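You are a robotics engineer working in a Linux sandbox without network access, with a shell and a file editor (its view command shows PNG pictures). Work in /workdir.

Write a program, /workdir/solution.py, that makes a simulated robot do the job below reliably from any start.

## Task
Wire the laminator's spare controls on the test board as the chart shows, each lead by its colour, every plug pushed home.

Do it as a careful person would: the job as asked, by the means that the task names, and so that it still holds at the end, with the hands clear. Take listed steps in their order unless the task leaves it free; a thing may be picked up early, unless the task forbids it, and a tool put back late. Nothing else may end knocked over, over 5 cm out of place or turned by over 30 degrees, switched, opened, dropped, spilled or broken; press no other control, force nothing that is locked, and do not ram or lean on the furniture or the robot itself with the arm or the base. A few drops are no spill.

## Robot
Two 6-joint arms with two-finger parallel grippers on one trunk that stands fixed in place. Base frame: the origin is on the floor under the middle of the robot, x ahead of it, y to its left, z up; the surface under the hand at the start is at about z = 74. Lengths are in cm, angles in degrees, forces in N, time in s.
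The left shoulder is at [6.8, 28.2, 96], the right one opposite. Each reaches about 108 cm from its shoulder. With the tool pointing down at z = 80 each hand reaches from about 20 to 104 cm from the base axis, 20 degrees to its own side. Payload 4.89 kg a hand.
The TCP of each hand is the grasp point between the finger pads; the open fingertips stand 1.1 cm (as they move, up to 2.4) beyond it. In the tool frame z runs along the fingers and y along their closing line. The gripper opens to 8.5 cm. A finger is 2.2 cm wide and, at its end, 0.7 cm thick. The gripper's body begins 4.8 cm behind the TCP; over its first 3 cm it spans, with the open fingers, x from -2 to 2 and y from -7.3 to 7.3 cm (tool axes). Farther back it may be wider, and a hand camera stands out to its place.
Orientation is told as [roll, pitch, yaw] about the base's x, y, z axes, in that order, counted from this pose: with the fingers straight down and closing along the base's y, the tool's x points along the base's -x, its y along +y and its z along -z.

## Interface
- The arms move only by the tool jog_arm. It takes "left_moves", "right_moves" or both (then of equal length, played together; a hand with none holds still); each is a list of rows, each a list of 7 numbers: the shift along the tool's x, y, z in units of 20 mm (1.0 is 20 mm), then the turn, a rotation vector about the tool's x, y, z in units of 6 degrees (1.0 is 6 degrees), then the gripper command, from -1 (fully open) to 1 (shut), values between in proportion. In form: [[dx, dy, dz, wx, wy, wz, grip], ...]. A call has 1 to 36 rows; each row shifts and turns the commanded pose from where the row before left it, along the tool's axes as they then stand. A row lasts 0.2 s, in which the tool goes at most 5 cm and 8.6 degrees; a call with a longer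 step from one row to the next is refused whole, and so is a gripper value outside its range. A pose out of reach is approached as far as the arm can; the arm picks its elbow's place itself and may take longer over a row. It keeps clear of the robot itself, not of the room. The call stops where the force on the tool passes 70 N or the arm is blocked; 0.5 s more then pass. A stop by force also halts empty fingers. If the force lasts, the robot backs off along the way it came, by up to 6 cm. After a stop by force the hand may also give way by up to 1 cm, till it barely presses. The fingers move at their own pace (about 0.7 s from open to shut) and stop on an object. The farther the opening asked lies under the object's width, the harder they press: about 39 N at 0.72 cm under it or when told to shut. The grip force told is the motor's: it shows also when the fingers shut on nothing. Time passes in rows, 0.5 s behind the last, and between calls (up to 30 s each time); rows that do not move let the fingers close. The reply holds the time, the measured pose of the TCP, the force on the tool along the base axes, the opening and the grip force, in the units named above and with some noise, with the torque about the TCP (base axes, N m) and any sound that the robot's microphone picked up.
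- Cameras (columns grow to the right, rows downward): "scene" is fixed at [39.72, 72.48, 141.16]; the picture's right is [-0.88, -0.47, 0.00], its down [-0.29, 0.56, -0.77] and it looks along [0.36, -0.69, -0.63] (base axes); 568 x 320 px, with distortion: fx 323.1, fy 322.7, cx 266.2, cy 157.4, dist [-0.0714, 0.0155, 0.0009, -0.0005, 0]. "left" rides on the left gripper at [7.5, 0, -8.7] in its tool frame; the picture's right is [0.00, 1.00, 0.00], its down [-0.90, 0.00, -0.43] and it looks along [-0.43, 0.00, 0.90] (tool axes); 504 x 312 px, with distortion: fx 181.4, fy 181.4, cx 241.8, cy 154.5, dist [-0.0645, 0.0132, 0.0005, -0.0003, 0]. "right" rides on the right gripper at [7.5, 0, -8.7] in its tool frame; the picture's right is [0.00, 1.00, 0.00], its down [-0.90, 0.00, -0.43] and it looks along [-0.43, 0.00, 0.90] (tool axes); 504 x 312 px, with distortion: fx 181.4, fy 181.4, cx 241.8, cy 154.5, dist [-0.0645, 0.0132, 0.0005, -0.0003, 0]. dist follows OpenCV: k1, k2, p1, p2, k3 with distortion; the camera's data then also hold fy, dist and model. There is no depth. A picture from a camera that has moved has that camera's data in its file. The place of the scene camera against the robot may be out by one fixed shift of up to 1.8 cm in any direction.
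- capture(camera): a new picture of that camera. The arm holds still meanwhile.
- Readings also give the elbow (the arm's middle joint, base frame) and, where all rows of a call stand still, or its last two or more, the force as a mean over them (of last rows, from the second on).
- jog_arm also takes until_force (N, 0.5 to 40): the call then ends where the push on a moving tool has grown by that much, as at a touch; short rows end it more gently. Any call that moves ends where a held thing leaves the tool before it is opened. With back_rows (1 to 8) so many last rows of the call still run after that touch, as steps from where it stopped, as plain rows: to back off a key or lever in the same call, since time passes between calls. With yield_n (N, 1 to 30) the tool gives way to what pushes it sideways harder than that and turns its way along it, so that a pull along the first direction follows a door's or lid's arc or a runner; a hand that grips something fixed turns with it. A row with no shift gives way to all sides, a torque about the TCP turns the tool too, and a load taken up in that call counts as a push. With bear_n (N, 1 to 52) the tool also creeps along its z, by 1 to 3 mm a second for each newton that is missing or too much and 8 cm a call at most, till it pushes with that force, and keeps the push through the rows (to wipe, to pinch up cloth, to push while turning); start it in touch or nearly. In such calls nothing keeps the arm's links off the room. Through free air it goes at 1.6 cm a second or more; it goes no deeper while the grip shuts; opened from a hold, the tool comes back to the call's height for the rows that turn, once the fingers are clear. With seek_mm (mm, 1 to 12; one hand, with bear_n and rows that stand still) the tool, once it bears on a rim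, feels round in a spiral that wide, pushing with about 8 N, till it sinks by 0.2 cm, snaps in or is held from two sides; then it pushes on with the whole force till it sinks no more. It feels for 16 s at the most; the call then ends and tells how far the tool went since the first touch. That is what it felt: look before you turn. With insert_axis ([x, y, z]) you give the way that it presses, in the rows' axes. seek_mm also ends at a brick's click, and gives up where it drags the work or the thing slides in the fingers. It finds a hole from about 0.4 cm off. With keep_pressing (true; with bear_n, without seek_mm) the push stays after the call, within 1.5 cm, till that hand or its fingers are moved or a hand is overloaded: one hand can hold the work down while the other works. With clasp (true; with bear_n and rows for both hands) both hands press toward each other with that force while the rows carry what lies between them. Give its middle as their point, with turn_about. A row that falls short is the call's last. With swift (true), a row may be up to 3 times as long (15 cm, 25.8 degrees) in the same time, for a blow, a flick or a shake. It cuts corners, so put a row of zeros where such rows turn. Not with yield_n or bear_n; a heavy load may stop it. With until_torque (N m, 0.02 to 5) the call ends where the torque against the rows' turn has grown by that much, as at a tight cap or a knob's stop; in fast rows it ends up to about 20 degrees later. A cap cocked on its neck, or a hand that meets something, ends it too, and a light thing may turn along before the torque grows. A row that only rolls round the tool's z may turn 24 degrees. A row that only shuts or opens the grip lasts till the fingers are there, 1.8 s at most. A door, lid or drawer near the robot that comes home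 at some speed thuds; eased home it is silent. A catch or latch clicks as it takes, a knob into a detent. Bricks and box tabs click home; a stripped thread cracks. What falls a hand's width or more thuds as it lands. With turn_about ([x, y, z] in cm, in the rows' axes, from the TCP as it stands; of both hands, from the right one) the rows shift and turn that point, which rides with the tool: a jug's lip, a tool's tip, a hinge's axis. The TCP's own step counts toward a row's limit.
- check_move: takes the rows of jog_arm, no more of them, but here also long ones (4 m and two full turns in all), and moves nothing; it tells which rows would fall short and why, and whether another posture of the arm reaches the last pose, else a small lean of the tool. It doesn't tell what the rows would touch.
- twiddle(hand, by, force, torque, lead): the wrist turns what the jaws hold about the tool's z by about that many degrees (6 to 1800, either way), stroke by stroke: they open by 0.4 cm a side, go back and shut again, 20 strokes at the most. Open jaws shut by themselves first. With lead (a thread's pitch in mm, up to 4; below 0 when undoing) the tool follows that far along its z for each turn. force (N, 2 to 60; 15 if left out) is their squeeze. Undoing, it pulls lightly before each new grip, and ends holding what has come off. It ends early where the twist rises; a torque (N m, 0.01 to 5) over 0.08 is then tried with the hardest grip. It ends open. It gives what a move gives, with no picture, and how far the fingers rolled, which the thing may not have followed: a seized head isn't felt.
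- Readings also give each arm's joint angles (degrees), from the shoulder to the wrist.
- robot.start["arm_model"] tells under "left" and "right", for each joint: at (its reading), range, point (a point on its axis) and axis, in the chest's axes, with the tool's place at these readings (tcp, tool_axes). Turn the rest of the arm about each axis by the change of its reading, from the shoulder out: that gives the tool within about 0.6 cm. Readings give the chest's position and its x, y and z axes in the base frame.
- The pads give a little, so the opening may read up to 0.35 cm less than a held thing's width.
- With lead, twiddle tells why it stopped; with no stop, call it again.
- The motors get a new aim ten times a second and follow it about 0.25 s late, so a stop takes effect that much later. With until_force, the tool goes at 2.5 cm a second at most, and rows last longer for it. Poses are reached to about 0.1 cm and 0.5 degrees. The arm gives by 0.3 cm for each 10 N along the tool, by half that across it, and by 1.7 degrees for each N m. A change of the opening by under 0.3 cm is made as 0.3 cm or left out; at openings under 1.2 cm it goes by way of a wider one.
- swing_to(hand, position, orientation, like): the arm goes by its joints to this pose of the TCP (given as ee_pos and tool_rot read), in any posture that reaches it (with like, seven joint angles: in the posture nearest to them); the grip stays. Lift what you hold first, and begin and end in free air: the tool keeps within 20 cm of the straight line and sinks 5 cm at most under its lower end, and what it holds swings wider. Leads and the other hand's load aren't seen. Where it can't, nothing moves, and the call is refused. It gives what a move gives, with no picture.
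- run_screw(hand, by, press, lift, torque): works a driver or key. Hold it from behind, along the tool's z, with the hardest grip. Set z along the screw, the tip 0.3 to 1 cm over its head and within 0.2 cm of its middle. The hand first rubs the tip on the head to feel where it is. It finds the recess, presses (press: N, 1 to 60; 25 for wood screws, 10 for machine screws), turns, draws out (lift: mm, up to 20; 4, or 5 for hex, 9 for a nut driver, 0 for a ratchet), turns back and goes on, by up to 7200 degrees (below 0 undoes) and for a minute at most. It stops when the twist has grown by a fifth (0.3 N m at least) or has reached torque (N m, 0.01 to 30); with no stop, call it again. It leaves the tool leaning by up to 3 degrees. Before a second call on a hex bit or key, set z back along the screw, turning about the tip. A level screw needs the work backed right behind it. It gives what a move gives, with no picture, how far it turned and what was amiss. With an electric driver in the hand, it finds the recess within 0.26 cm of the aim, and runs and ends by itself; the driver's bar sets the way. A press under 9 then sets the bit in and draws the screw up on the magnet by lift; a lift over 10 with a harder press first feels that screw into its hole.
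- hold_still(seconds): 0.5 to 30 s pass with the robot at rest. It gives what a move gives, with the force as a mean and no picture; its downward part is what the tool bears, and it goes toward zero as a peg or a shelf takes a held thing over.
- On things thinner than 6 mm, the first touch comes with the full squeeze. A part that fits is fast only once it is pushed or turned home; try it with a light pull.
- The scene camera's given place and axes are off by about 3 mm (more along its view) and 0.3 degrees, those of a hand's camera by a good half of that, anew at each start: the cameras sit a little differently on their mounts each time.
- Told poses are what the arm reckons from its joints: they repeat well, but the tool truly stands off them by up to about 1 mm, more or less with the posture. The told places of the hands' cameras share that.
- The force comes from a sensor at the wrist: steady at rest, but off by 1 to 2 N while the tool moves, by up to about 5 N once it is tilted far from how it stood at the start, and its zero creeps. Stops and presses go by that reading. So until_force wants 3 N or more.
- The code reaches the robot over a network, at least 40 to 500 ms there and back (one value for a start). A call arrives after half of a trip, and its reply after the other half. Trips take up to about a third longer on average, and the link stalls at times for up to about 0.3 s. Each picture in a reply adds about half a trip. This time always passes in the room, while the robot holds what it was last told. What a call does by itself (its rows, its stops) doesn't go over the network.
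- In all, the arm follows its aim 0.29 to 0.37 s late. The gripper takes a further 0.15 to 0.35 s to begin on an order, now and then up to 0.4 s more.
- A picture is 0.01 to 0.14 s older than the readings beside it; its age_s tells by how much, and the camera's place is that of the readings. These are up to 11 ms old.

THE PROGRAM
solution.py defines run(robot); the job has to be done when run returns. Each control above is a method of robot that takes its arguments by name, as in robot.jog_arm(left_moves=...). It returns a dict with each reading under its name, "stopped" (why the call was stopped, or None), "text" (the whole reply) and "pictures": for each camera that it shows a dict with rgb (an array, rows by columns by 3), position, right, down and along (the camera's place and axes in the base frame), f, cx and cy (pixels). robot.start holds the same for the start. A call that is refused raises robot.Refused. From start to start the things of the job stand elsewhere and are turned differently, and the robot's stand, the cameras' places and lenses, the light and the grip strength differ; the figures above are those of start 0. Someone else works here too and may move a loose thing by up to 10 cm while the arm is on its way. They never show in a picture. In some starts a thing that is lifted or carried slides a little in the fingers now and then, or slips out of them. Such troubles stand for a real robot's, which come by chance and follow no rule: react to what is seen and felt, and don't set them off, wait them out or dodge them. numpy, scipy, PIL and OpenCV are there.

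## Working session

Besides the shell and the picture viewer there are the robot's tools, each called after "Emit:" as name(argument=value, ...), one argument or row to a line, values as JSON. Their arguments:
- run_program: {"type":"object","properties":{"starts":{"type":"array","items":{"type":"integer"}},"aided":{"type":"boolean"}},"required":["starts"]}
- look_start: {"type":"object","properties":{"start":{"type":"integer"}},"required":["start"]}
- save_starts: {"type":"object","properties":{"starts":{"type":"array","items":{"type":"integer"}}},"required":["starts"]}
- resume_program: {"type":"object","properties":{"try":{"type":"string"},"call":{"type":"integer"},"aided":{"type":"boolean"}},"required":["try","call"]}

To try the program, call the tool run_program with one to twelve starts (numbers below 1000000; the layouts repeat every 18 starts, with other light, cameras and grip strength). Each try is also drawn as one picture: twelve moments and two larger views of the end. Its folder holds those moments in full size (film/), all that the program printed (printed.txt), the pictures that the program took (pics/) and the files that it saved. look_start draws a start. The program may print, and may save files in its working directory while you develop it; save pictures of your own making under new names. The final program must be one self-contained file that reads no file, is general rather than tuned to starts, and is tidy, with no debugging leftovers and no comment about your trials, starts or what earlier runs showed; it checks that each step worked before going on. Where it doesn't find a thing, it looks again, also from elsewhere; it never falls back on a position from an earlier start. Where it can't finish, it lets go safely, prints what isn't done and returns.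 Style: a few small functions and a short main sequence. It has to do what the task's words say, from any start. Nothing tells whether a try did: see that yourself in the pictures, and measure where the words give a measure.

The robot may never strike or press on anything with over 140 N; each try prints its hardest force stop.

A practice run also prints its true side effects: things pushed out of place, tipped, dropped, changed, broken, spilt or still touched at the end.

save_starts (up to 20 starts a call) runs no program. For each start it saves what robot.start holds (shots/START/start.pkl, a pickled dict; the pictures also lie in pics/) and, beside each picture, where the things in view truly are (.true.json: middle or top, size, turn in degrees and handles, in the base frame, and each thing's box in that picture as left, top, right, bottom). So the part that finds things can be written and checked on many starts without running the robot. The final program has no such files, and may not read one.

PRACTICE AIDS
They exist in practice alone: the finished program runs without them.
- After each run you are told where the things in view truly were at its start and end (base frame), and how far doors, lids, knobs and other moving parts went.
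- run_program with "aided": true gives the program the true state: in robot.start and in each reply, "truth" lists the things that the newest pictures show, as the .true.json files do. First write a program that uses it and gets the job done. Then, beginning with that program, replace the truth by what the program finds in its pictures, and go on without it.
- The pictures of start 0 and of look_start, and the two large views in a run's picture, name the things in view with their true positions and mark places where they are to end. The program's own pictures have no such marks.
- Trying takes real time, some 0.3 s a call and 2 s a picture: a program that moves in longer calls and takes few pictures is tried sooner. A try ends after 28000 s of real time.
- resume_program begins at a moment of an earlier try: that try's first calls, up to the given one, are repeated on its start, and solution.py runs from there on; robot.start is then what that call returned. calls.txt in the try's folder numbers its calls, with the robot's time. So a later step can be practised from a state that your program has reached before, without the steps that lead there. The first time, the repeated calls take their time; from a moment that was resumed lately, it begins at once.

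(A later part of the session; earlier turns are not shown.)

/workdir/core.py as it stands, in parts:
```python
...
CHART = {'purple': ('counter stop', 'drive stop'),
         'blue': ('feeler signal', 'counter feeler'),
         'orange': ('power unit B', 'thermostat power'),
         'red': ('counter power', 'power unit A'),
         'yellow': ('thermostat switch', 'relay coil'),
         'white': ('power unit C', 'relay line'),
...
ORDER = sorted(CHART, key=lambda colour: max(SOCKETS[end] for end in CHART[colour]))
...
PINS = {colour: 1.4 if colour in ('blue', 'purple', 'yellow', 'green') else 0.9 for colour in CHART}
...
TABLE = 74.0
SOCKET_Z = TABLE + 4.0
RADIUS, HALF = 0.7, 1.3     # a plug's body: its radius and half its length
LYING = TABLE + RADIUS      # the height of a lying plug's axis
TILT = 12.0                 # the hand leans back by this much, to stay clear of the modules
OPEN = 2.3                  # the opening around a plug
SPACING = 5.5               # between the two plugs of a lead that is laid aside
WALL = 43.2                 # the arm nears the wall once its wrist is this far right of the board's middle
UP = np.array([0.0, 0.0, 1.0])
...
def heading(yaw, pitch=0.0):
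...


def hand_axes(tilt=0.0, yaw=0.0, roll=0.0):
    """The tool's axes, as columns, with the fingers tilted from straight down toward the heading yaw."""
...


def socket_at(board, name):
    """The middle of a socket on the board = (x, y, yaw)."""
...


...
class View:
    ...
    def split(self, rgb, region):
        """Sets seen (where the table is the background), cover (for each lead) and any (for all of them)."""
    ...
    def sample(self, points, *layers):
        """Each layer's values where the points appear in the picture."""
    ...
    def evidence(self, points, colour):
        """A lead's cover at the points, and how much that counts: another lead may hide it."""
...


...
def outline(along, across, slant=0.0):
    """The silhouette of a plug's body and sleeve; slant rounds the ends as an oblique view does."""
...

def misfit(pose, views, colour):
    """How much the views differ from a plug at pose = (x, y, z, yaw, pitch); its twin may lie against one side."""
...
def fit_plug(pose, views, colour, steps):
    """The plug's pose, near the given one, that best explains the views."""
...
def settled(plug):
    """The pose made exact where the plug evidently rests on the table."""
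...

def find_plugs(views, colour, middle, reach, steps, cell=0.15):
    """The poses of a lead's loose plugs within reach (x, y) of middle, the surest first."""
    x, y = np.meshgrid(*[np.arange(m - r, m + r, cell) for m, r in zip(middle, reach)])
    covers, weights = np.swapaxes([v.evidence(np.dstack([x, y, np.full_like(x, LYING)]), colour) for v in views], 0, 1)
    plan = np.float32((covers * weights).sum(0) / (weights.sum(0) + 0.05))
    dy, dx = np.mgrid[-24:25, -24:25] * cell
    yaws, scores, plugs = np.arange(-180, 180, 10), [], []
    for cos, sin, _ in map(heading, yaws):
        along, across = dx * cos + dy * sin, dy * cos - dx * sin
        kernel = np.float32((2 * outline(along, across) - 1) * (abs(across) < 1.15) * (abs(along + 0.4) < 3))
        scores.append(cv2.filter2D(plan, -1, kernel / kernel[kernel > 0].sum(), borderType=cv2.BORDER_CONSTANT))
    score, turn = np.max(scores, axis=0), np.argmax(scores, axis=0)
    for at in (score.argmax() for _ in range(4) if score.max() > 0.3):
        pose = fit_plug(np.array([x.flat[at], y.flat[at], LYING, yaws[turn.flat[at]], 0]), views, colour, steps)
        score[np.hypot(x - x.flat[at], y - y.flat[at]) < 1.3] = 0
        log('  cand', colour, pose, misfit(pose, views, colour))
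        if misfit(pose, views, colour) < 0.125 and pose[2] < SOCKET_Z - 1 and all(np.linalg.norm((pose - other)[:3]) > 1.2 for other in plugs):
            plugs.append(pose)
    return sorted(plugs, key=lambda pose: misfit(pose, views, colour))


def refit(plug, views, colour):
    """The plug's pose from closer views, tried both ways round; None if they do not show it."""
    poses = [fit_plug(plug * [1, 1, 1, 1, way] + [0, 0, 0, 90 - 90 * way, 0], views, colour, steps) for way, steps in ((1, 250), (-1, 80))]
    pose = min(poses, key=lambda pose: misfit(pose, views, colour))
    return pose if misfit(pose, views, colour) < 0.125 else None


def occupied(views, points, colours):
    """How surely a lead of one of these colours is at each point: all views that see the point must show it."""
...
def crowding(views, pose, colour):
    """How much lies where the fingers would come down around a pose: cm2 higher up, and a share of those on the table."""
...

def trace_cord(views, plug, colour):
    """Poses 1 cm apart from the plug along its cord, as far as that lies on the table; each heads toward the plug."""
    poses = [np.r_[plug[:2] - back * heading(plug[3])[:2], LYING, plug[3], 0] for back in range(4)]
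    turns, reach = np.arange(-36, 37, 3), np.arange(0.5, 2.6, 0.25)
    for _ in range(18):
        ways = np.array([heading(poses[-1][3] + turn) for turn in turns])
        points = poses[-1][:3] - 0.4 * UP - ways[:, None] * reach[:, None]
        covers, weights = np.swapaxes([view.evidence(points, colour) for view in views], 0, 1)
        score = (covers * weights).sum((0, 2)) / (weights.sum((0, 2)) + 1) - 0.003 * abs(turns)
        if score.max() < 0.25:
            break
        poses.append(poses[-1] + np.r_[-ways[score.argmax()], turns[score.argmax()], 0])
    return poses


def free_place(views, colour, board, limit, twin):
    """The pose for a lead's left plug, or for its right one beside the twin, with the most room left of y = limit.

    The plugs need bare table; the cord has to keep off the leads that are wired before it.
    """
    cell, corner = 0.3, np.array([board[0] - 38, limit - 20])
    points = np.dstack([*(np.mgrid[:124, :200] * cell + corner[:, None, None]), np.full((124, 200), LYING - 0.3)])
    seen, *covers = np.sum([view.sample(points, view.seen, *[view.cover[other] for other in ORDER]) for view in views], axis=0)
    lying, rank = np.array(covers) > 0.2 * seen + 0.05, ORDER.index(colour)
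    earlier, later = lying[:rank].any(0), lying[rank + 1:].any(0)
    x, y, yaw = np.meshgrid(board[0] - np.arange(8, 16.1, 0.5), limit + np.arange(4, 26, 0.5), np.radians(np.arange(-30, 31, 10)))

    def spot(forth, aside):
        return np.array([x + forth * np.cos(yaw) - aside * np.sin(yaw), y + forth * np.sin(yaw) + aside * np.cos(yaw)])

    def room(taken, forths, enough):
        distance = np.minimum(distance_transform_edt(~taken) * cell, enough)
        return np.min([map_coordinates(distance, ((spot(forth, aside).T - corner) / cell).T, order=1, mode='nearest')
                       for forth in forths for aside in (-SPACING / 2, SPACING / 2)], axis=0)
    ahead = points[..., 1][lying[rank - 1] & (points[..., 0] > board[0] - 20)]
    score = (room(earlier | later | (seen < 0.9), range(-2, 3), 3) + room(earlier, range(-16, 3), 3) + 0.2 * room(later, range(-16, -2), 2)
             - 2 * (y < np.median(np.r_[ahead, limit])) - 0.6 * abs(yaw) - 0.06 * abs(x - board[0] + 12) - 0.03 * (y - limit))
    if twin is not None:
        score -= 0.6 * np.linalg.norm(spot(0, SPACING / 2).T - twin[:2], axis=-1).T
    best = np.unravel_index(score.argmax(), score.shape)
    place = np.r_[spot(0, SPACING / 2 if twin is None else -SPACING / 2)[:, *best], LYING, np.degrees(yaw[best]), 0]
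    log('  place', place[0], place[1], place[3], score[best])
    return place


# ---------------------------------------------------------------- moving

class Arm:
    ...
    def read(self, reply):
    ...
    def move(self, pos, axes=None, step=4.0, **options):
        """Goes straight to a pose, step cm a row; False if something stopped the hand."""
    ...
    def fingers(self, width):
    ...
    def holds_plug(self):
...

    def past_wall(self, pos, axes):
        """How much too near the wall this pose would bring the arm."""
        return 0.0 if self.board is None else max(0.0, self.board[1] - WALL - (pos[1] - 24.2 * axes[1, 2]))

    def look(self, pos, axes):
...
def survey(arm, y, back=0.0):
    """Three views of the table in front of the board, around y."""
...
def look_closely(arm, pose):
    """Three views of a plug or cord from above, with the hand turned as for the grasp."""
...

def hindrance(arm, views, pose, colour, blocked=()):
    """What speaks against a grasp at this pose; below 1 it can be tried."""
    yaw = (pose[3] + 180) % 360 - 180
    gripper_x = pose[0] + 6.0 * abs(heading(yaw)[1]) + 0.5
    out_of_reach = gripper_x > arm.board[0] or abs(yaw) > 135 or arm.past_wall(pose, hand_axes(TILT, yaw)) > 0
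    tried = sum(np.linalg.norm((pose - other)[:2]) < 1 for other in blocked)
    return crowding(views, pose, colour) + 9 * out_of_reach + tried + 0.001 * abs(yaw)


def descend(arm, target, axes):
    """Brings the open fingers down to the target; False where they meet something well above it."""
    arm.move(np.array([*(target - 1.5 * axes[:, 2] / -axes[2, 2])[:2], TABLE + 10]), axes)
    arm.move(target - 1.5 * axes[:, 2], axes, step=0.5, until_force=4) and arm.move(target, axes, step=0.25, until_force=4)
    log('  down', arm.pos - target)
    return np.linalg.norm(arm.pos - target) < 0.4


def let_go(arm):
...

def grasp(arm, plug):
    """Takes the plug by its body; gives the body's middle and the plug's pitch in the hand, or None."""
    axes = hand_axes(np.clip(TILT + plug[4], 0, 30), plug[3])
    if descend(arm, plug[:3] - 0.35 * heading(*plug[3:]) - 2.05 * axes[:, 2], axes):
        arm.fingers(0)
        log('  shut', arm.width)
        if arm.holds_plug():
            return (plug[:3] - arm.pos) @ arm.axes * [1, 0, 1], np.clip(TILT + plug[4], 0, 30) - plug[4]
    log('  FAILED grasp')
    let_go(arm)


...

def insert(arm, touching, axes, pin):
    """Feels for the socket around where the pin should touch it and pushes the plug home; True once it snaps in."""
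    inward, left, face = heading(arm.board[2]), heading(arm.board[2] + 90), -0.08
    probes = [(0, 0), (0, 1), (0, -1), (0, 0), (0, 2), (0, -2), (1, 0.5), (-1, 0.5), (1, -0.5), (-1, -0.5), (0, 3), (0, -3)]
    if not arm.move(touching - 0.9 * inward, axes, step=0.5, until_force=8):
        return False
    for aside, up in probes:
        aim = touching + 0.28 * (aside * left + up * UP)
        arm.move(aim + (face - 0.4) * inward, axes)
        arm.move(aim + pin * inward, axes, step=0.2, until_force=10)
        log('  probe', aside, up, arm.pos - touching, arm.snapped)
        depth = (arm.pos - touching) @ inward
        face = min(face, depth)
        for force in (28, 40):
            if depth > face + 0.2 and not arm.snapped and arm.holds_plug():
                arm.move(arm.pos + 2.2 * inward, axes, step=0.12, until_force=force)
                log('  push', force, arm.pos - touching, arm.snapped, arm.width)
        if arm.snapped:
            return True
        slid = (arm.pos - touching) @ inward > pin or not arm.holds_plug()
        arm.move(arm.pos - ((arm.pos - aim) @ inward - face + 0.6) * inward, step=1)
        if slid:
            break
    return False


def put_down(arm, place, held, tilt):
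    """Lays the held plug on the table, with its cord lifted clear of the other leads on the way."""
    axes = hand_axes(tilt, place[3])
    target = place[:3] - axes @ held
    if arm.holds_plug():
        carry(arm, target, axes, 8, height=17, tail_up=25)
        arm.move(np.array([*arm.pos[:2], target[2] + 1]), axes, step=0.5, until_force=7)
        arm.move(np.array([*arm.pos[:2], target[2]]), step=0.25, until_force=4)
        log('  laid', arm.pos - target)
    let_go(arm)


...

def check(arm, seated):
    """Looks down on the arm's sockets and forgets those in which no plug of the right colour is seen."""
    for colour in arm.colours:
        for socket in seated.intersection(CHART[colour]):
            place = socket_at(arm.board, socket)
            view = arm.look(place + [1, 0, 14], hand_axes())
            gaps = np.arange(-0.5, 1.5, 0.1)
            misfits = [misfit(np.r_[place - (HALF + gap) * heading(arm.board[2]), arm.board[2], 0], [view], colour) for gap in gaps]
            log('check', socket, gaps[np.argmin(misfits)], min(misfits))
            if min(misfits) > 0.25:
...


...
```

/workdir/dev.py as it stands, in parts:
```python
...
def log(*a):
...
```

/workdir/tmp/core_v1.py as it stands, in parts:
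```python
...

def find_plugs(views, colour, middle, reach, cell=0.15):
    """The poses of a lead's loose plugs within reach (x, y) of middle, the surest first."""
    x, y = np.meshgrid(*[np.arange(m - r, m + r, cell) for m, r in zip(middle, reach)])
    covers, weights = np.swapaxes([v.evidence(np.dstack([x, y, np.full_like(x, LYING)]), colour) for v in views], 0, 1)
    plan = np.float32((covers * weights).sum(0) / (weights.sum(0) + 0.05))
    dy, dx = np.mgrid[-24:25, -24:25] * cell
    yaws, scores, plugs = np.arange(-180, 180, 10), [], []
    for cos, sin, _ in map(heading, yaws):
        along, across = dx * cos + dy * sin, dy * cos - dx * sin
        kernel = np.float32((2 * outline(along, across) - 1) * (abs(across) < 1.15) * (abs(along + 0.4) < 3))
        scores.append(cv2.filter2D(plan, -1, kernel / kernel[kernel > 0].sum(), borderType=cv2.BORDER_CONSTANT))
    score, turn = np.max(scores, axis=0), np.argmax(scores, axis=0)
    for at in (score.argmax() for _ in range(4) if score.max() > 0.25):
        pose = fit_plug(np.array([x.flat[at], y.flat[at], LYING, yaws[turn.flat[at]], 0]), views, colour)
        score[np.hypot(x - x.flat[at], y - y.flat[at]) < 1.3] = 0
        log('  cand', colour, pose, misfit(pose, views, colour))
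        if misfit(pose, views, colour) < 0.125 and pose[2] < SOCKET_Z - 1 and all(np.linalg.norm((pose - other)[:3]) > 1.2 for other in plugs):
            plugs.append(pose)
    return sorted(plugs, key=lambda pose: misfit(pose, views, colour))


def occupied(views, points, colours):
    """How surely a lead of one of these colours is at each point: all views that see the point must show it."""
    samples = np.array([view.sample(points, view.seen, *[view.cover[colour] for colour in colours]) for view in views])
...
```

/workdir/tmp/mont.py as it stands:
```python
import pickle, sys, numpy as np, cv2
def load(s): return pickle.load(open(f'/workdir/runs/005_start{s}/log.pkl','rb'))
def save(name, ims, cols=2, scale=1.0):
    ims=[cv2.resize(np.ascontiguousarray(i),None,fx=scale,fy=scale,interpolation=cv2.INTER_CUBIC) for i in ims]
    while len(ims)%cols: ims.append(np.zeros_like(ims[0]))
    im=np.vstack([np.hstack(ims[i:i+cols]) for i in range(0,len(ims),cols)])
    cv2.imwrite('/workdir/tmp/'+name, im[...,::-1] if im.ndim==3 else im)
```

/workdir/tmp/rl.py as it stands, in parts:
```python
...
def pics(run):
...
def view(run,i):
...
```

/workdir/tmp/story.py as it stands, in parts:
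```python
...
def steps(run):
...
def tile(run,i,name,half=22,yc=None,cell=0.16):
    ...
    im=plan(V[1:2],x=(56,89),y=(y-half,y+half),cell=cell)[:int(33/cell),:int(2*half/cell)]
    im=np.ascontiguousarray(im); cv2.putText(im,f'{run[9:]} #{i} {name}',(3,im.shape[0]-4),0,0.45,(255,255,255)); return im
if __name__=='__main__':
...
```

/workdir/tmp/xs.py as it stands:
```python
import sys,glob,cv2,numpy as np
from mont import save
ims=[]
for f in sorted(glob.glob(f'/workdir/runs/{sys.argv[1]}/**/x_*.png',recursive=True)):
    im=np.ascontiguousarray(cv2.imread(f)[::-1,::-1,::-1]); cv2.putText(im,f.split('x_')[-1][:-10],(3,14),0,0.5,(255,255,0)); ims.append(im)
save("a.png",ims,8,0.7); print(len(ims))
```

Emit:
run_program(
  starts=[3,7],
)

```text
start 3: the program ran to its end; ended at 301 s after 144 calls; force stops 0; side effects: none; picture: runs/014_start3/film.png
truly, at the start (base frame, cm): blue lead middle [71.1, 30.9, 74.3]; blue plug middle [81.8, 31.4, 74.7], turned -102.0 degrees; blue plug middle [80.6, 25.9, 74.7], turned -102.0 degrees; purple lead middle [67.3, 41.7, 74.3]; purple plug middle [77.0, 46.2, 74.7], turned -81.0 degrees; purple plug middle [77.9, 40.7, 74.7], turned -81.0 degrees; red lead middle [67.7, 7.6, 74.3]; red plug middle [77.9, 9.9, 74.7], turned -94.0 degrees; red plug middle [77.6, 4.3, 74.7], turned -94.0 degrees; orange lead middle [71.6, 14.9, 74.3]; orange plug middle [80.8, 19.9, 74.7], turned -77.0 degrees; orange plug middle [82.1, 14.5, 74.7], turned -77.0 degrees; white lead middle [72.0, -16.8, 74.3]; white plug middle [82.2, -13.9, 74.7], turned -89.0 degrees; white plug middle [82.2, -19.5, 74.7], turned -89.0 degrees; yellow lead middle [71.5, -7.6, 74.3]
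truly, at the end (base frame, cm): blue lead middle [71.1, 30.9, 74.3]; blue plug middle [81.8, 31.4, 74.7], turned -102.0 degrees; blue plug middle [80.6, 25.9, 74.7], turned -102.0 degrees; purple lead middle [67.8, 52.1, 74.5]; purple plug middle [77.3, 53.3, 74.9], turned -104.0 degrees; purple plug middle [78.5, 50.7, 74.8], turned -82.0 degrees; red lead middle [67.7, 7.6, 74.3]; red plug middle [77.9, 9.9, 74.7], turned -94.0 degrees; red plug middle [77.6, 4.3, 74.7], turned -94.0 degrees; orange lead middle [71.6, 14.9, 74.3]; orange plug middle [80.8, 19.9, 74.7], turned -77.0 degrees; orange plug middle [82.1, 14.5, 74.7], turned -77.0 degrees; white lead middle [72.0, -16.8, 74.3]; white plug middle [82.2, -13.9, 74.7], turned -89.0 degrees; white plug middle [82.2, -19.5, 74.7], turned -89.0 degrees; yellow lead middle [71.5, -7.6, 74.3]
fails 1 probes 0 grasps 5 pulls 0

start 7: the program ran to its end; ended at 440 s after 198 calls; force stops 0; side effects: none; picture: runs/014_start7/film.png
truly, at the start (base frame, cm): blue lead middle [63.0, 26.4, 74.3]; blue plug middle [72.9, 30.5, 74.7], turned -83.0 degrees; blue plug middle [73.6, 24.9, 74.7], turned -83.0 degrees; purple lead middle [62.9, 42.1, 74.3]; purple plug middle [73.6, 43.0, 74.7], turned -101.0 degrees; purple plug middle [72.6, 37.5, 74.7], turned -101.0 degrees; red lead middle [69.4, 9.1, 74.3]; red plug middle [80.0, 10.3, 74.7], turned -98.0 degrees; red plug middle [78.9, 4.8, 74.7], turned -100.0 degrees; orange lead middle [70.8, 17.0, 74.3]; orange plug middle [80.4, 21.0, 74.7], turned -82.0 degrees; orange plug middle [81.3, 15.5, 74.7], turned -83.0 degrees; white lead middle [70.5, -20.9, 74.3]; white plug middle [79.1, -14.6, 74.7], turned -69.0 degrees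; white plug middle [80.9, -19.9, 74.7], turned -69.0 degrees; yellow lead middle [70.7, -5.9, 74.3]
truly, at the end (base frame, cm): blue lead middle [63.0, 26.4, 74.3]; blue plug middle [72.9, 30.5, 74.7], turned -83.0 degrees; blue plug middle [73.6, 24.9, 74.7], turned -83.0 degrees; purple lead middle [67.6, 47.1, 74.5]; purple plug middle [78.2, 50.7, 74.8], turned -85.0 degrees; purple plug middle [77.2, 44.8, 74.9], turned -82.0 degrees; red lead middle [69.4, 9.1, 74.3]; red plug middle [80.0, 10.3, 74.7], turned -98.0 degrees; red plug middle [78.9, 4.8, 74.7], turned -100.0 degrees; orange lead middle [70.8, 17.0, 74.3]; orange plug middle [80.4, 21.0, 74.7], turned -82.0 degrees; orange plug middle [81.3, 15.5, 74.7], turned -83.0 degrees; white lead middle [70.5, -20.9, 74.3]; yellow lead middle [70.7, -5.9, 74.3]; yellow plug middle [80.4, -1.4, 74.7], turned -80.0 degrees; green lead middle [69.4, -38.6, 74.3]
fails 0 probes 0 grasps 8 pulls 0
```

```bash
cd /workdir && for s in 3 7; do grep -v -E 'pic|cand|down|shut' runs/014_start$s/log.txt | cut -c1-150; done; cd tmp; python xs.py 014_start3
```

```text
board [86.95  0.97 -0.12  0.19  0.22  0.22  0.11 -0.03 -0.03] 24 0.032
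viewer [77.1  12.   92.09] [ 0.01  0.99 -0.17]
plugs [77.7  40.67 74.8   9.47  0.29] [76.8  46.19 74.8   9.62  0.18]
aim 77 54 54 0
plugs [ 76.21  47.78  74.89 -16.94  -0.56] [ 76.81  54.08  75.11 -14.66  -3.58]
    stop stopped in row 10 (left hand): the force on the tool changed by as much as was asked; the commanded pose now lies on the row's line, as far a
aim 77 45 45 0
plugs [76.96 42.26 74.93  2.81 -4.37] [ 77.77  45.38  74.9  -17.42  -3.54]
aim 77 54 51 0
plugs [77.6  47.96 74.82 -7.8  -2.94] [77.   54.29 74.96 -9.03 -6.29]
aim 77 45 48 0
plugs [76.92 45.03 74.91 11.22 -6.8 ] [75.93 53.43 74.88 22.38 -4.15]
aim 77 53 53 4
plugs [78.33 50.71 74.94  7.94 -6.01] [ 77.09  53.26  75.03 -15.01  -8.09]
    stop stopped in row 6 (left hand): the force on the tool changed by as much as was asked; the commanded pose now lies on the row's line, as far al
  FAILED grasp
plugs [78.28 50.67 75.    7.71 -5.84] [ 77.11  53.31  75.09 -16.56  -7.23]
board [86.94  0.89 -0.01 -0.07 -0.01 -0.11  0.11 -0.15 -0.22] 27 0.019
viewer [77.04 12.02 92.12] [-0.    0.98 -0.17]
plugs [ 72.35  37.46  74.77 -10.87  -1.01] [ 73.37  42.94  74.79 -10.31  -0.83]
aim 77 54 54 0
plugs [78.22 50.62 74.93  1.13  0.61] [ 76.94  54.19  75.04 -10.47  -5.94]
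aim 77 45 45 0
plugs [77.02 44.99 74.97 12.75 -5.73] [76.02 51.25 74.93 13.65 -2.52]
aim 77 54 51 0
plugs [ 76.65  45.55  74.87 -16.78  -3.15] [77.07 54.12 75.   -7.77 -6.3 ]
aim 77 45 48 0
plugs [76.89 44.79 75.08  9.41 -7.28] [76.21 52.69 75.04 16.27 -4.8 ]
aim 77 53 53 4
plugs [78.53 48.35 75.01 -1.78 -2.1 ] [ 77.06  53.19  75.07 -11.12  -6.88]
aim 77 45 45 4
plugs [77.15 44.77 74.97 12.65 -7.7 ] [78.23 48.93 74.9   0.04 -4.8 ]
aim 77 53 50 4
plugs [78.33 47.16 75.04 -5.79 -3.66] [76.98 53.24 75.05 -8.87 -7.71]
aim 77 45 48 4
plugs [77.   44.76 74.98  9.98 -8.79] [78.01 50.68 74.95  5.15 -3.99]
10
```

View /workdir/tmp/a.png

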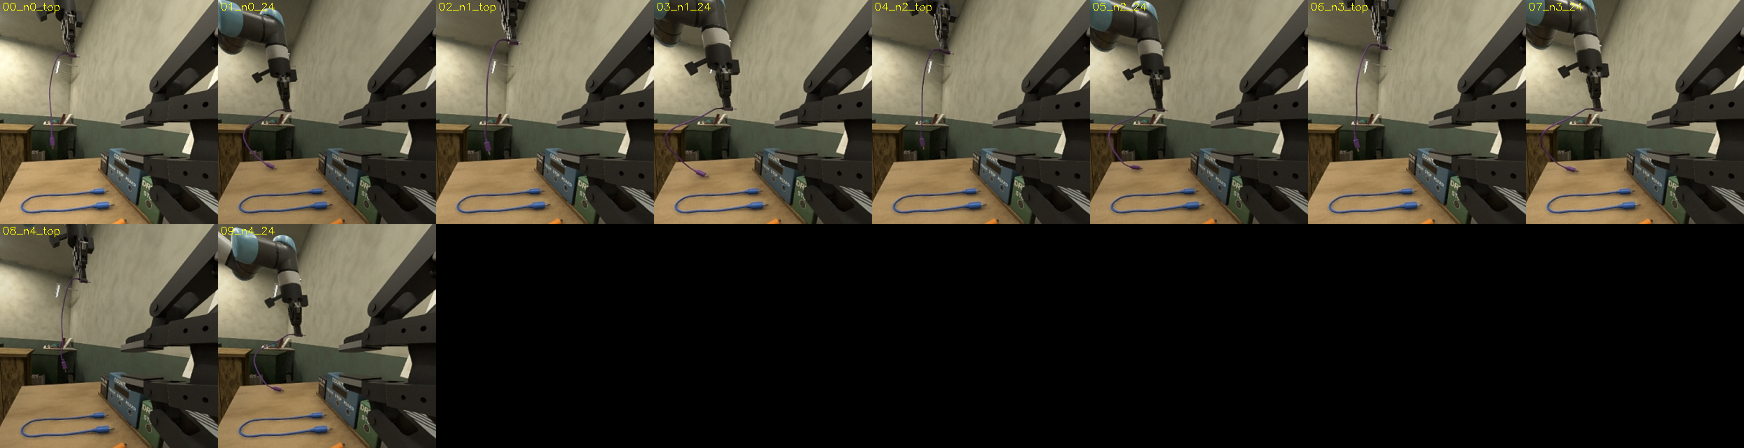

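```bash
cd /workdir/tmp && cat > reach.py <<'EOF'
from rl import *
d=pickle.load(open('/workdir/shots/0/start.pkl','rb'))
M=d['arm_model']['right']
if __name__=='__main__': print(M)
EOF
python reach.py
```

```text
{'at': [12.79, 12.68, 0.0, 86.29, 99.0, 89.93, 12.82], 'range': [[-170.0, 170.0], [-95.0, 112.0], [0.0, 0.0], [2.0, 164.0], [-66.0, 273.0], [-170.0, 170.0], [-175.0, 175.0]], 'point': [[6.0, -42.0, 0.0], [2.94, -28.54, 0.0], [2.94, -28.54, 0.0], [14.94, -39.25, 41.46], [52.7, -30.68, 35.36], [49.89, -18.29, 35.36], [59.64, -16.07, 25.36]], 'axis': [[0.0, 0.0, 1.0], [-0.2214, 0.9752, 0.0], [0.0, 0.0, 0.0], [-0.2214, 0.9752, 0.0], [0.2214, -0.9752, 0.0], [-0.9752, -0.2214, -0.0006], [0.0003, 0.0014, -1.0]], 'slides': [False, False, False, False, False, False, False], 'tcp': [59.65, -16.05, 11.16], 'tool_axes': [[-1.0, 0.0005, -0.0003], [0.0005, 1.0, 0.0014], [0.0003, 0.0014, -1.0]]}
```

```bash
cd /workdir/tmp && cat > reach.py <<'EOF'
from rl import *
d=pickle.load(open('/workdir/shots/0/start.pkl','rb'))
def fk(M,q):
    R=np.eye(3); t=np.zeros(3)
    for a,p,ax,qq in zip(M['at'],M['point'],M['axis'],q):
        if not np.any(ax): continue
        r=Rotation.from_rotvec(np.array(ax)*(qq-a),degrees=True).as_matrix(); p=np.array(p)
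        t=t+R@(p-r@p); R=R@r
    return R@M['tcp']+t+[0,0,96.02], R@np.array(M['tool_axes']).T
def ik(side,pos,axes):
    M=d['arm_model'][side]; lo,hi=np.array(M['range']).T; hi[2]=1e-3
    f=lambda q:np.r_[fk(M,q)[0]-pos,20*Rotation.from_matrix(axes.T@fk(M,q)[1]).as_rotvec()]
    r=least_squares(f,np.array(M['at'])+[0,0,5e-4,0,0,0,0],bounds=(lo,hi)); return np.linalg.norm(r.fun),r.x
if __name__=='__main__':
  for side,ys in (('right',(-40,-20,0,10,15,20,25,30)),('left',(55,40,10,0,-10,-20))):
    for x,z,tilt in ((76,76.7,12),(80,76.7,12),(80,118,12),(83,118,12),(80,119,30),(83,119,30),(78,120,45),(82,120,45)):
        print(side,x,z,tilt,' '.join('%d:%s'%(y,('%.0f'%q[3] if e<0.05 else 'X%.1f'%e)) for y in ys for e,q in [ik(side,np.array([x,y,z]),hand_axes(tilt))]))
EOF
python reach.py
```

```text
right 76 76.7 12 -40:98 -20:91 0:71 10:55 15:45 20:X0.1 25:X1.1 30:X3.2
right 80 76.7 12 -40:90 -20:83 0:63 10:45 15:X0.1 20:X0.9 25:X2.7 30:X5.1
right 80 118 12 -40:55 -20:46 0:X1.0 10:X3.6 15:X5.2 20:X7.0 25:X8.9 30:X11.0
right 83 118 12 -40:47 -20:37 0:X2.1 10:X4.8 15:X6.5 20:X8.3 25:X10.2 30:X12.3
right 80 119 30 -40:75 -20:68 0:44 10:X0.5 15:X1.8 20:X3.6 25:X5.7 30:X8.0
right 83 119 30 -40:69 -20:61 0:35 10:X1.4 15:X3.0 20:X4.9 25:X7.0 30:X9.3
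right 78 120 45 -40:91 -20:84 0:64 10:46 15:33 20:X0.6 25:X2.6 30:X5.0
right 82 120 45 -40:84 -20:77 0:55 10:35 15:X0.4 20:X2.0 25:X4.2 30:X6.8
left 76 76.7 12 55:95 40:98 10:83 0:71 -10:55 -20:X0.1
left 80 76.7 12 55:87 40:90 10:74 0:63 -10:45 -20:X0.9
left 80 118 12 55:52 40:55 10:X0.1 0:X1.0 -10:X3.6 -20:X7.0
left 83 118 12 55:43 40:47 10:X0.5 0:X2.1 -10:X4.8 -20:X8.2
left 80 119 30 55:72 40:75 10:58 0:44 -10:X0.5 -20:X3.6
left 83 119 30 55:66 40:69 10:52 0:35 -10:X1.4 -20:X4.9
left 78 120 45 55:89 40:91 10:75 0:64 -10:46 -20:X0.6
left 82 120 45 55:82 40:84 10:68 0:55 -10:35 -20:X2.0
```

```bash
cd /workdir && sed -n 246,262p core.py; grep -A14 -E '^yellow' runs/010_start4/log.txt | grep -E 'cand|yellow' | head -30
```

```text
def occupied(views, points, colours):
    """How surely a lead of one of these colours is at each point: all views that see the point must show it."""
    samples = np.array([view.sample(points, view.seen, *[view.cover[colour] for colour in colours]) for view in views])
    seen, covers = samples[:, :1], samples[:, 1:]
    return ramp((covers + 1 - seen).min(0).max(0), 0.3, 0.7) * (seen.sum((0, 1)) > 1.5)


def crowding(views, pose, colour):
    """How much lies where the fingers would come down around a pose: cm2 higher up, and a share of those on the table."""
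    along, across, up = np.mgrid[-17:15:2, -21:22, -5:42:2] * 0.1
    points = (pose[:3] + (along - 0.15 * up)[..., None] * heading(pose[3])
              + across[..., None] * heading(pose[3] + 90) + up[..., None] * UP)
    there = np.maximum(occupied(views, points, [other for other in CHART if other != colour]),
                       occupied(views, points, [colour]) * ((abs(across) > 1.1) | (up > 2.8)))
    return 0.02 * there[..., 4:].max(2).sum() + 0.005 * there[..., 0].sum()


yellow ['thermostat switch', 'relay coil'] 809.800
  cand yellow [ 74.65  -2.32  74.74 -57.08   0.79] 0.058
  cand yellow [ 75.97  -0.43  74.64 -27.59   5.69] 0.064
yellow ['thermostat switch', 'relay coil'] 835.400
  cand yellow [ 65.02  15.67  74.34 151.95  13.53] 0.185
  cand yellow [ 71.32   0.6   74.96 -73.59  -4.01] 0.082
  cand yellow [ 64.95  15.65  74.34 156.64  10.57] 0.171
  cand orange [80.05 15.27 74.73 -0.42 -1.94] 0.019
yellow ['thermostat switch', 'relay coil'] 1039.900
  cand yellow [ 77.12  -8.51  74.88 -78.63   2.21] 0.065
yellow ['thermostat switch', 'relay coil'] 1494.300
  cand yellow [ 77.1   -8.48  74.9  -78.24   1.94] 0.065
  cand yellow [  76.6    -3.9    75.14 -118.45   -4.61] 0.131
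```

```bash
cd /workdir && python - <<'EOF'
s=open('core.py').read()
def cut(a,b):
    i=s.index(a); j=s.index(b,i); return s[i:j]
def swap(old,new):
    global s
    assert s.count(old)==1,(s.count(old),old[:60]); s=s.replace(old,new)

swap("""OPEN = 2.3                  # the opening around a plug
SPACING = 5.5               # between the two plugs of a lead that is laid aside
""","""OPEN, NARROW = 2.3, 1.3     # the fingers' opening around a plug and around a cord
SPACING = 7.0               # between the two plugs of a lead that is laid down
SURE, LIKELY = 0.125, 0.2   # misfits up to which something is taken for a plug
""")

swap(cut("def find_plugs(","def refit("),'''def find_plugs(views, colour, middle, reach, cell=0.15):
    """The poses within reach (x, y) of middle that look most like a lead's loose plugs, the surest first."""
    x, y = np.meshgrid(*[np.arange(m - r, m + r, cell) for m, r in zip(middle, reach)])
    covers, weights = np.swapaxes([v.evidence(np.dstack([x, y, np.full_like(x, LYING)]), colour) for v in views], 0, 1)
    plan = np.float32((covers * weights).sum(0) / (weights.sum(0) + 0.05))
    dy, dx = np.mgrid[-24:25, -24:25] * cell
    yaws, scores, poses, plugs = np.arange(-180, 180, 10), [], [], []
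    for cos, sin, _ in map(heading, yaws):
        along, across = dx * cos + dy * sin, dy * cos - dx * sin
        kernel = np.float32((1.7 * outline(along, across) - 0.7) * (abs(across) < 1.15) * (abs(along + 0.4) < 3))
        scores.append(cv2.filter2D(plan, -1, kernel / kernel[kernel > 0].sum(), borderType=cv2.BORDER_CONSTANT))
    score, turn = np.max(scores, axis=0), np.argmax(scores, axis=0)
    for at in (score.argmax() for _ in range(5) if score.max() > 0.12):
        poses.append(fit_plug(np.array([x.flat[at], y.flat[at], LYING, yaws[turn.flat[at]], 0]), views, colour, 80))
        score[np.hypot(x - x.flat[at], y - y.flat[at]) < 1.3] = 0
    for pose in sorted(poses, key=lambda pose: misfit(pose, views, colour)):
        log('  cand', colour, pose, misfit(pose, views, colour))
        if pose[2] < SOCKET_Z - 1 and all(np.linalg.norm((pose - other)[:3]) > 1.2 for other in plugs):
            plugs.append(pose)
    return plugs


''')
swap("return pose if misfit(pose, views, colour) < 0.125 else None","return pose if misfit(pose, views, colour) < SURE else None")

swap(cut("def crowding(","def trace_cord("),'''def crowding(views, pose, colour, opening):
    """How much lies where the fingers would come down around a pose: cm2 higher up, and a share of those on the table."""
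    along, across, up = np.mgrid[-17:15:2, -21:22, -5:42:2] * 0.1
    points = (pose[:3] + (along - 0.15 * up)[..., None] * heading(pose[3])
              + across[..., None] * heading(pose[3] + 90) + up[..., None] * UP)
    own = occupied(views, points, [colour]) * ((abs(across) > opening / 2 - 0.05) | (up > 2.8))
    there = np.maximum(own, occupied(views, points, [other for other in CHART if other != colour])) * (abs(across) < opening / 2 + 1)
    return 0.02 * there[..., 4:].max(2).sum() + 0.005 * there[..., 0].sum()


''')

swap(cut("def free_place(","# ---------------------------------------------------------------- moving"),'''def twin_side(cord, plugs):
    """On which side of a plug the lead bends back to its other plug: 1 for its left, -1 for its right."""
    aside = sum((plug[:3] - cord[0][:3]) @ heading(cord[0][3] + 90) for plug in plugs)
    return 1 if np.clip(aside / 3, -1, 1) > (cord[-1][3] - cord[0][3]) / 60 else -1


def free_place(arm, views, colour, middles, twin):
    """The pose with the most room for a plug, and for the other one on the side twin; middles are the y to choose from.

    The plugs need bare table; the cord has to keep off the leads that are wired before it.
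    """
    cell, corner = 0.3, np.array([arm.board[0] - 38, min(middles) - 20])
    points = np.dstack([*(np.mgrid[:124, :200] * cell + corner[:, None, None]), np.full((124, 200), LYING - 0.3)])
    seen, *covers = np.sum([view.sample(points, view.seen, *[view.cover[other] for other in ORDER]) for view in views], axis=0)
    lying, rank = np.array(covers) > 0.2 * seen + 0.05, ORDER.index(colour)
    earlier, later = lying[:rank].any(0), lying[rank + 1:].any(0)
    x, y, yaw = np.meshgrid(arm.board[0] - np.arange(8, 15.1, 0.5), middles, np.radians(np.arange(-30, 31, 10)))

    def spot(forth, aside):
        return np.array([x + forth * np.cos(yaw) - aside * np.sin(yaw), y + forth * np.sin(yaw) + aside * np.cos(yaw)])

    def room(taken, forths, enough):
        distance = np.minimum(distance_transform_edt(~taken) * cell, enough)
        return np.min([map_coordinates(distance, ((spot(forth, side * SPACING / 2).T - corner) / cell).T, order=1, mode='nearest')
                       for forth in forths for side in (-twin, twin)], axis=0)
    score = (room(earlier | later | (seen < 0.9), range(-2, 3), 3.5) + room(earlier, range(-16, 3), 3) * (0.2 + 0.8 * abs(twin))
             + 0.2 * room(later, range(-16, -2), 2) - 0.6 * abs(yaw) - 0.06 * abs(x - arm.board[0] + 10) - 0.03 * abs(y - middles[0])
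             - 9 * ~arm.reaches(x + 2, y + SPACING / 2 * abs(twin) * -arm.outward))
    best = np.unravel_index(score.argmax(), score.shape)
    place = np.r_[spot(0, -twin * SPACING / 2)[:, *best], LYING, np.degrees(yaw[best]), 0]
    log('  place', place[0], place[1], place[3], score[best])
    return place


''')

swap('''    def past_wall(self''','''    def reaches(self, x, y, yaw=0.0):
        """Whether the arm is long enough for this place on the table and its wrist turns far enough."""
        away = x - 6.8 + 1j * (y - 28.2 * self.outward)
        return (abs(away) < 84.5) & (abs(yaw - np.angle(away, deg=True)) < 165)

    def past_wall(self''')

swap(cut("def hindrance(","def descend("),'''def hindrance(arm, views, pose, colour, opening, blocked=()):
    """What speaks against closing the fingers at this pose; up to about 1 it can be tried."""
    yaw = (pose[3] + 180) % 360 - 180
    front = pose[0] + max(6.0 * abs(heading(yaw)[1]), -11 * heading(yaw)[0]) + 0.5
    barred = front > arm.board[0] or not arm.reaches(*pose[:2], yaw) or arm.past_wall(pose, hand_axes(TILT, yaw)) > 0
    tried = sum(np.linalg.norm((pose - other)[:2]) < 1.2 for other in blocked)
    return crowding(views, pose, colour, opening) + 20 * barred + 1.5 * tried + 0.001 * abs(yaw)


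''')

swap(cut("def grasp(","def insert("),'''def grasp(arm, plug, colour):
    """Takes a plug by its body; gives the body's middle in the hand and the hand's tilt that levels it, or None."""
    views = look_closely(arm, plug)
    plug = refit(plug, views, colour)
    log('  plug', *(['none'] if plug is None else [plug, misfit(plug, views, colour), hindrance(arm, views, settled(plug), colour, OPEN)]))
    if plug is None or hindrance(arm, views, settled(plug), colour, OPEN) > 1.5:
        return None
    plug = settled(plug)
    tilt = np.clip(TILT + plug[4], 0, 30)
    axes = hand_axes(tilt, plug[3])
    if descend(arm, plug[:3] - 0.35 * heading(*plug[3:]) - 2.05 * axes[:, 2], axes):
        arm.fingers(0)
        log('  shut', arm.width)
        if arm.holds_plug():
            return (plug[:3] - arm.pos) @ arm.axes * [1, 0, 1], tilt - plug[4]
    log('  FAILED grasp')
    let_go(arm)


def pinch(arm, pose, ahead):
    """Takes a cord that lies on the table; gives the same as grasp for a plug that far ahead on it, or None."""
    arm.fingers(NARROW)
    if descend(arm, np.array([pose[0], pose[1], TABLE + 2.5]), hand_axes(0, pose[3])):
        arm.fingers(0.1)
        log('  pinch', arm.width, np.array(arm.reply[arm.side + '_force']))
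        if 0.15 < arm.width < 0.45:
            return np.array([-ahead, 0, TABLE + 2.5 - LYING]), 0.0
    log('  FAILED pinch')
    let_go(arm)


def carry(arm, pos, axes, pull, twin=0):
    """Backs the pin out from under any cord and takes the plug above pos; False where the cord holds it back.

    With twin the whole lead is lifted off the table, and its other plug comes down on that side.
    """
    way = [(arm.pos + 0.5 * UP + 1.8 * arm.axes[:, 0] * [1, 1, 0], arm.axes)]
    way.append(([*way[0][0][:2], TABLE + 9 + 11 * abs(twin)], arm.axes))
    if twin:
        landing = pos[:2] + twin * (SPACING - 4) * axes[:2, 1]
        own_y = arm.pos[1] + arm.past_wall(arm.pos, hand_axes())
        way += [([arm.board[0] - 9, y, TABLE + 46], hand_axes(45)) for y in (own_y, landing[1])]
        way.append(([*landing, TABLE + 24], axes))
    way.append(([*pos[:2], TABLE + 9], axes))
    return all(arm.move(np.array(spot), turn, step=1, until_force=pull) and arm.width > 0.15 for spot, turn in way)


''')

i=s.index("def put_down("); j=s.index("def check(")
s=s[:i]+'''def put_down(arm, place, held, tilt, twin=0):
    """Lays the held plug on the table, at place or as near to it as its cord allows."""
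    axes = hand_axes(tilt, place[3])
    target = place[:3] - axes @ held
    if arm.width > 0.15:
        carry(arm, target, axes, 9, twin)
    if arm.width > 0.15:
        arm.move(np.array([min(arm.pos[0], arm.board[0] - 7), arm.pos[1], target[2] + 1]), axes, step=0.5, until_force=7)
        arm.move(np.array([*arm.pos[:2], target[2]]), step=0.25, until_force=4)
        log('  laid', arm.pos - target)
    let_go(arm)


# ---------------------------------------------------------------- the job

def loose_plugs(arm, colour, y, count):
    """Views around y and the count likeliest loose plugs of a lead; looks from elsewhere where none is sure."""
    looks = []
    for aside, back in ((0, 0), (0, 8), (20, 4), (-20, 4)):
        views = survey(arm, y + aside, back)
        plugs = find_plugs(views, colour, (arm.board[0] - 16, y + aside), (16, 40))[:count]
        looks.append((misfit(plugs[0], views, colour) if plugs else 1, views, plugs))
        if looks[-1][0] < SURE:
            break
    return min(looks, key=lambda look: look[0])[1:]


def choose_hold(arm, views, plugs, colour, wish, blocked):
    """The best place to take a lead: its pose, how far behind a plug it is (None if too far) and that plug's twin side.

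    A plug's body is best, and most of all one with its twin on the side wish, if that is given.
    """
    options, likely = [], [plug for plug in plugs if misfit(plug, views, colour) < LIKELY]
    for plug in plugs:
        cord, doubt = trace_cord(views, plug, colour), misfit(plug, views, colour)
        twin = twin_side(cord, likely)
        costs = [2 * hindrance(arm, views, pose, colour, NARROW, blocked) for pose in cord[4:10]]
        body = hindrance(arm, views, plug, colour, OPEN, blocked) + 20 * (doubt > SURE) + (twin == -wish)
        options.append((body + 0.05 * np.minimum(costs, 1).sum(), plug, 0, twin))
        for back, pose in list(enumerate(cord))[4:-1]:
            unseen = 1 - occupied(views, pose[:3] - np.outer([0.5, 0.3, 0.1], UP), [colour]).max()
            if back < 10 and doubt < LIKELY:
                options.append((1.2 + 0.1 * (back - 4) + costs[back - 4] + 2 * unseen, pose, back, twin))
            pose = np.r_[pose[:3], (pose[3] + 90) % 180 - 90, 0]
            options.append((4 + 0.02 * back + 2 * hindrance(arm, views, pose, colour, NARROW, blocked) + 2 * unseen, pose, None, 0))
        log('  crowd', body, twin, len(cord))
    cost, *hold = min(options, key=lambda option: option[0], default=[20])
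    log('  hold', cost, *hold)
    return hold if cost < 20 else None


def pick_up(arm, views, plugs, colour, wish, blocked):
    """Takes a lead at or near a plug and gives (held, tilt, twin side), or draws a piece of its cord into the open."""
    hold = choose_hold(arm, views, plugs, colour, wish, blocked)
    if not hold:
        return None
    pose, back, twin = hold
    blocked.append(pose)
    grip = grasp(arm, pose, colour) if back == 0 else pinch(arm, pose, back or 0)
    if grip and back is None:
        away = pose[:2] - plugs[0][:2]
        x, y = pose[:2] + 5 * away / np.linalg.norm(away)
        put_down(arm, np.array([np.clip(x, arm.board[0] - 20, arm.board[0] - 9), y, *pose[2:]]), *grip)
    elif grip:
        return *grip, twin


def make_room(arm, colour):
    """Lays the lead that is wired next after this one aside, out of the stretch which this one will span."""
    limit = max(socket_at(arm.board, end)[1] for end in CHART[colour]) + 2
    follower, blocked = ORDER[ORDER.index(colour) + 1], []
    for _ in range(4):
        log('aside', follower, arm.reply['clock'])
        views, plugs = loose_plugs(arm, follower, limit + 3, 2)
        if all(plug[1] > limit or misfit(plug, views, follower) > LIKELY for plug in plugs):
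            return
        taken = pick_up(arm, views, plugs, follower, 0, blocked)
        if taken:
            own = find_plugs(views, colour, (arm.board[0] - 16, limit), (16, 30))[:2]
            start = max([limit + 5] + [plug[1] for plug in own if misfit(plug, views, colour) < SURE and plug[1] < limit + 15])
            put_down(arm, free_place(arm, views, follower, np.arange(start, limit + 26, 0.5), taken[2]), *taken)


def plug_in(arm, colour, socket, held, tilt, pull):
    """Takes the held plug to a socket and pushes it home; True once it has snapped in."""
    axes, inward = hand_axes(tilt, arm.board[2]), heading(arm.board[2])
    touching = socket_at(arm.board, socket) - (HALF + PINS[colour]) * inward - axes @ held
    return carry(arm, touching - 1.5 * inward, axes, pull) and arm.holds_plug() and insert(arm, touching, axes, PINS[colour])


def wire(arm, colour, seated):
    """Plugs in both ends of a lead, looking anew before each step; a plug that lies badly is first laid elsewhere."""
    sockets = {socket: socket_at(arm.board, socket)[1] for socket in CHART[colour]}
    y, pull, blocked = max(sockets.values()) + 3, 7, []
    for _ in range(10):
        free = [socket for socket in sockets if socket not in seated]
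        if not free:
            return
        log(colour, free, arm.reply['clock'])
        views, plugs = loose_plugs(arm, colour, y, len(free))
        if not plugs:
            return
        y = np.mean([plug[1] for plug in plugs if abs(plug[1] - plugs[0][1]) < 15])
        socket = max(free, key=lambda socket: abs(sockets[socket] - y))
        toward = np.sign(sum(sockets.values()) - 2 * sockets[socket])
        taken = pick_up(arm, views, plugs, colour, toward * (len(free) - 1), blocked)
        if not taken:
            continue
        held, tilt, twin = *taken[:2], taken[2] * (len(free) - 1)
        if arm.holds_plug() and twin != -toward:
            if plug_in(arm, colour, socket, held, tilt, pull):
                seated.add(socket)
                let_go(arm)
                continue
            log('  FAILED', socket)
            pull = min(pull + 3, 13)
        if twin:
            middles = np.mean(list(sockets.values())) + np.arange(0, 22, 0.5)
        else:
            middles = sum(sockets.values()) - sockets[socket] - toward * np.arange(7, 20, 0.5)
        put_down(arm, free_place(arm, views, colour, middles, twin), held, tilt, twin)


'''+s[j:]
open('core.py','w').write(s)
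EOF
cd tmp && cat > off.py <<'EOF'
from story import *
class A(Arm):
    def __init__(s,side,board): s.side=side; s.outward=1 if side=='left' else -1; s.board=board
NAME={c[:3]:c for c in CHART}
def draw(im,y,half,cell,pose,col,r=4):
    p=(int((y+half-pose[1])/cell),int((89-pose[0])/cell)); q=pose[:3]+2*heading(pose[3]); q=(int((y+half-q[1])/cell),int((89-q[0])/cell))
    cv2.circle(im,p,r,col,1); cv2.line(im,p,q,col,1)
ims=[]
for arg in sys.argv[1:]:
    run,sel=arg.split(':'); run=run[:3]+'_start'+run[4:]; S=dict(steps(run))
    for i in map(int,sel.split(',')):
        name=S[i]; c=NAME[name[2:] if name[0]=='A' else name[:3]]; n=2 if name[0]=='A' else int(name[3])
        V=[view(run,j) for j in (i,i+1,i+2)]; side,_,_,board=pics(run)[0][i]; arm=A(side,board); y=V[1].eye[1]; t=time.time()
        P=find_plugs(V,c,(board[0]-16,y),(16,40))[:n]; t1=time.time()-t
        H=choose_hold(arm,V,P,c,1 if n==2 and name[0]!='A' else 0,[])
        print(run,i,name,[f'{p[0]:.0f},{p[1]:.0f} y{p[3]:.0f} m{misfit(p,V,c):.2f}' for p in P],H and (H[0][[0,1,3]].round(),H[1],H[2]),'%.1fs %.1fs'%(t1,time.time()-t))
        cell=0.13; im=np.ascontiguousarray(plan(V[:1]+V[2:],x=(56,89),y=(y-22,y+22),cell=cell)[:253,:338]); cv2.putText(im,f'{run[9:]} #{i} {name}',(3,250),0,0.45,(255,255,255))
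        for p in P: draw(im,y,22,cell,p,(0,255,255),2)
        if H:
            draw(im,y,22,cell,H[0],(255,0,255),6)
        ims.append(im)
save('a.png',ims,5,1.0)
EOF
python off.py 010_4:98,131,134,232,244 010_9:157,160,169,196 010_10:89,98,238,253 010_11:146,167 010_12:31,128,232,244 010_14:40,169,184,205,260 010_12:265
```

```text
010_start4 98 bla1 ['77,-16 y51 m0.06'] (array([ 73., -22.,  60.]), 7, -1) 0.6s 0.8s
010_start4 131 yel2 ['75,-2 y-57 m0.06', '76,-0 y-28 m0.06'] (array([ 72.,   2., -60.]), 5, -1) 0.6s 1.2s
010_start4 134 yel2 ['71,1 y-73 m0.08', '73,2 y-44 m0.10'] (array([ 70.,   5., -53.]), 4, 1) 0.6s 1.3s
010_start4 232 yel2 ['77,-9 y-78 m0.07', '75,-9 y-112 m0.10'] (array([ 77.,  -9., -78.]), 0, 1) 0.6s 0.9s
010_start4 244 yel2 ['77,-8 y-78 m0.07', '75,-9 y-112 m0.09'] (array([  77.,   -5., -100.]), 4, 1) 0.6s 0.9s
010_start9 157 ora2 ['72,30 y80 m0.03', '76,28 y38 m0.04'] (array([71., 21., 83.]), 9, 1) 0.6s 1.3s
010_start9 160 ora2 ['68,25 y70 m0.04', '69,22 y26 m0.05'] (array([65., 16., 74.]), 8, 1) 0.6s 1.1s
010_start9 169 ora2 ['65,6 y45 m0.04', '62,7 y97 m0.07'] (array([62., -2., 94.]), 9, -1) 0.5s 0.9s
010_start9 196 red1 ['61,13 y-107 m0.09'] (array([  61.,   13., -107.]), 0, -1) 0.5s 0.6s
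010_start10 89 bla2 ['69,-7 y110 m0.07', '66,-4 y-14 m0.11'] (array([ 69.,  -7., 110.]), 0, 1) 0.6s 0.6s
010_start10 98 bla2 ['65,-4 y-39 m0.06', '66,-2 y3 m0.15'] (array([ 65.,  -4., -39.]), 0, 1) 0.5s 0.6s
010_start10 238 bla2 ['75,-12 y30 m0.08', '72,-15 y-119 m0.09'] (array([  72.,  -15., -119.]), 0, 1) 0.6s 1.0s
010_start10 253 bla1 ['76,-21 y130 m0.07'] (array([ 76., -21., 130.]), 0, -1) 0.6s 0.6s
010_start11 146 whi2 ['77,-7 y92 m0.03', '79,-8 y53 m0.04'] (array([77., -7., 92.]), 0, 1) 0.5s 1.3s
010_start11 167 whi1 ['83,-1 y-48 m0.03'] (array([ 73.,   9., -27.]), None, 0) 0.6s 0.9s
010_start12 31 A-red ['75,29 y9 m0.01', '79,8 y-39 m0.02'] (array([75., 29.,  9.]), 0, -1) 0.6s 1.3s
010_start12 128 yel1 ['71,5 y92 m0.03'] (array([71.,  5., 92.]), 0, -1) 0.6s 1.0s
010_start12 232 pur2 ['72,42 y-37 m0.06', '59,50 y166 m0.07'] (array([ 59.,  50., 166.]), 0, 1) 0.5s 1.1s
010_start12 244 pur1 ['76,23 y31 m0.15'] None 0.6s 0.6s
010_start14 40 A-red ['82,4 y2 m0.01', '82,10 y0 m0.02'] (array([82., 10.,  0.]), 0, -1) 0.6s 1.3s
010_start14 169 ora2 ['74,11 y-18 m0.07', '73,14 y10 m0.08'] (array([65., 11., 16.]), 9, -1) 0.6s 1.0s
010_start14 184 ora1 ['75,9 y89 m0.03'] (array([75.,  9., 89.]), 0, 1) 0.6s 0.9s
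010_start14 205 red1 ['86,14 y74 m0.04'] None 0.6s 0.6s
010_start14 260 red1 ['86,14 y75 m0.04'] None 0.6s 0.6s
010_start12 265 blu2 ['73,47 y74 m0.01', '76,47 y93 m0.02'] (array([ 76.,  43., 102.]), 4, 1) 0.6s 1.4s
```

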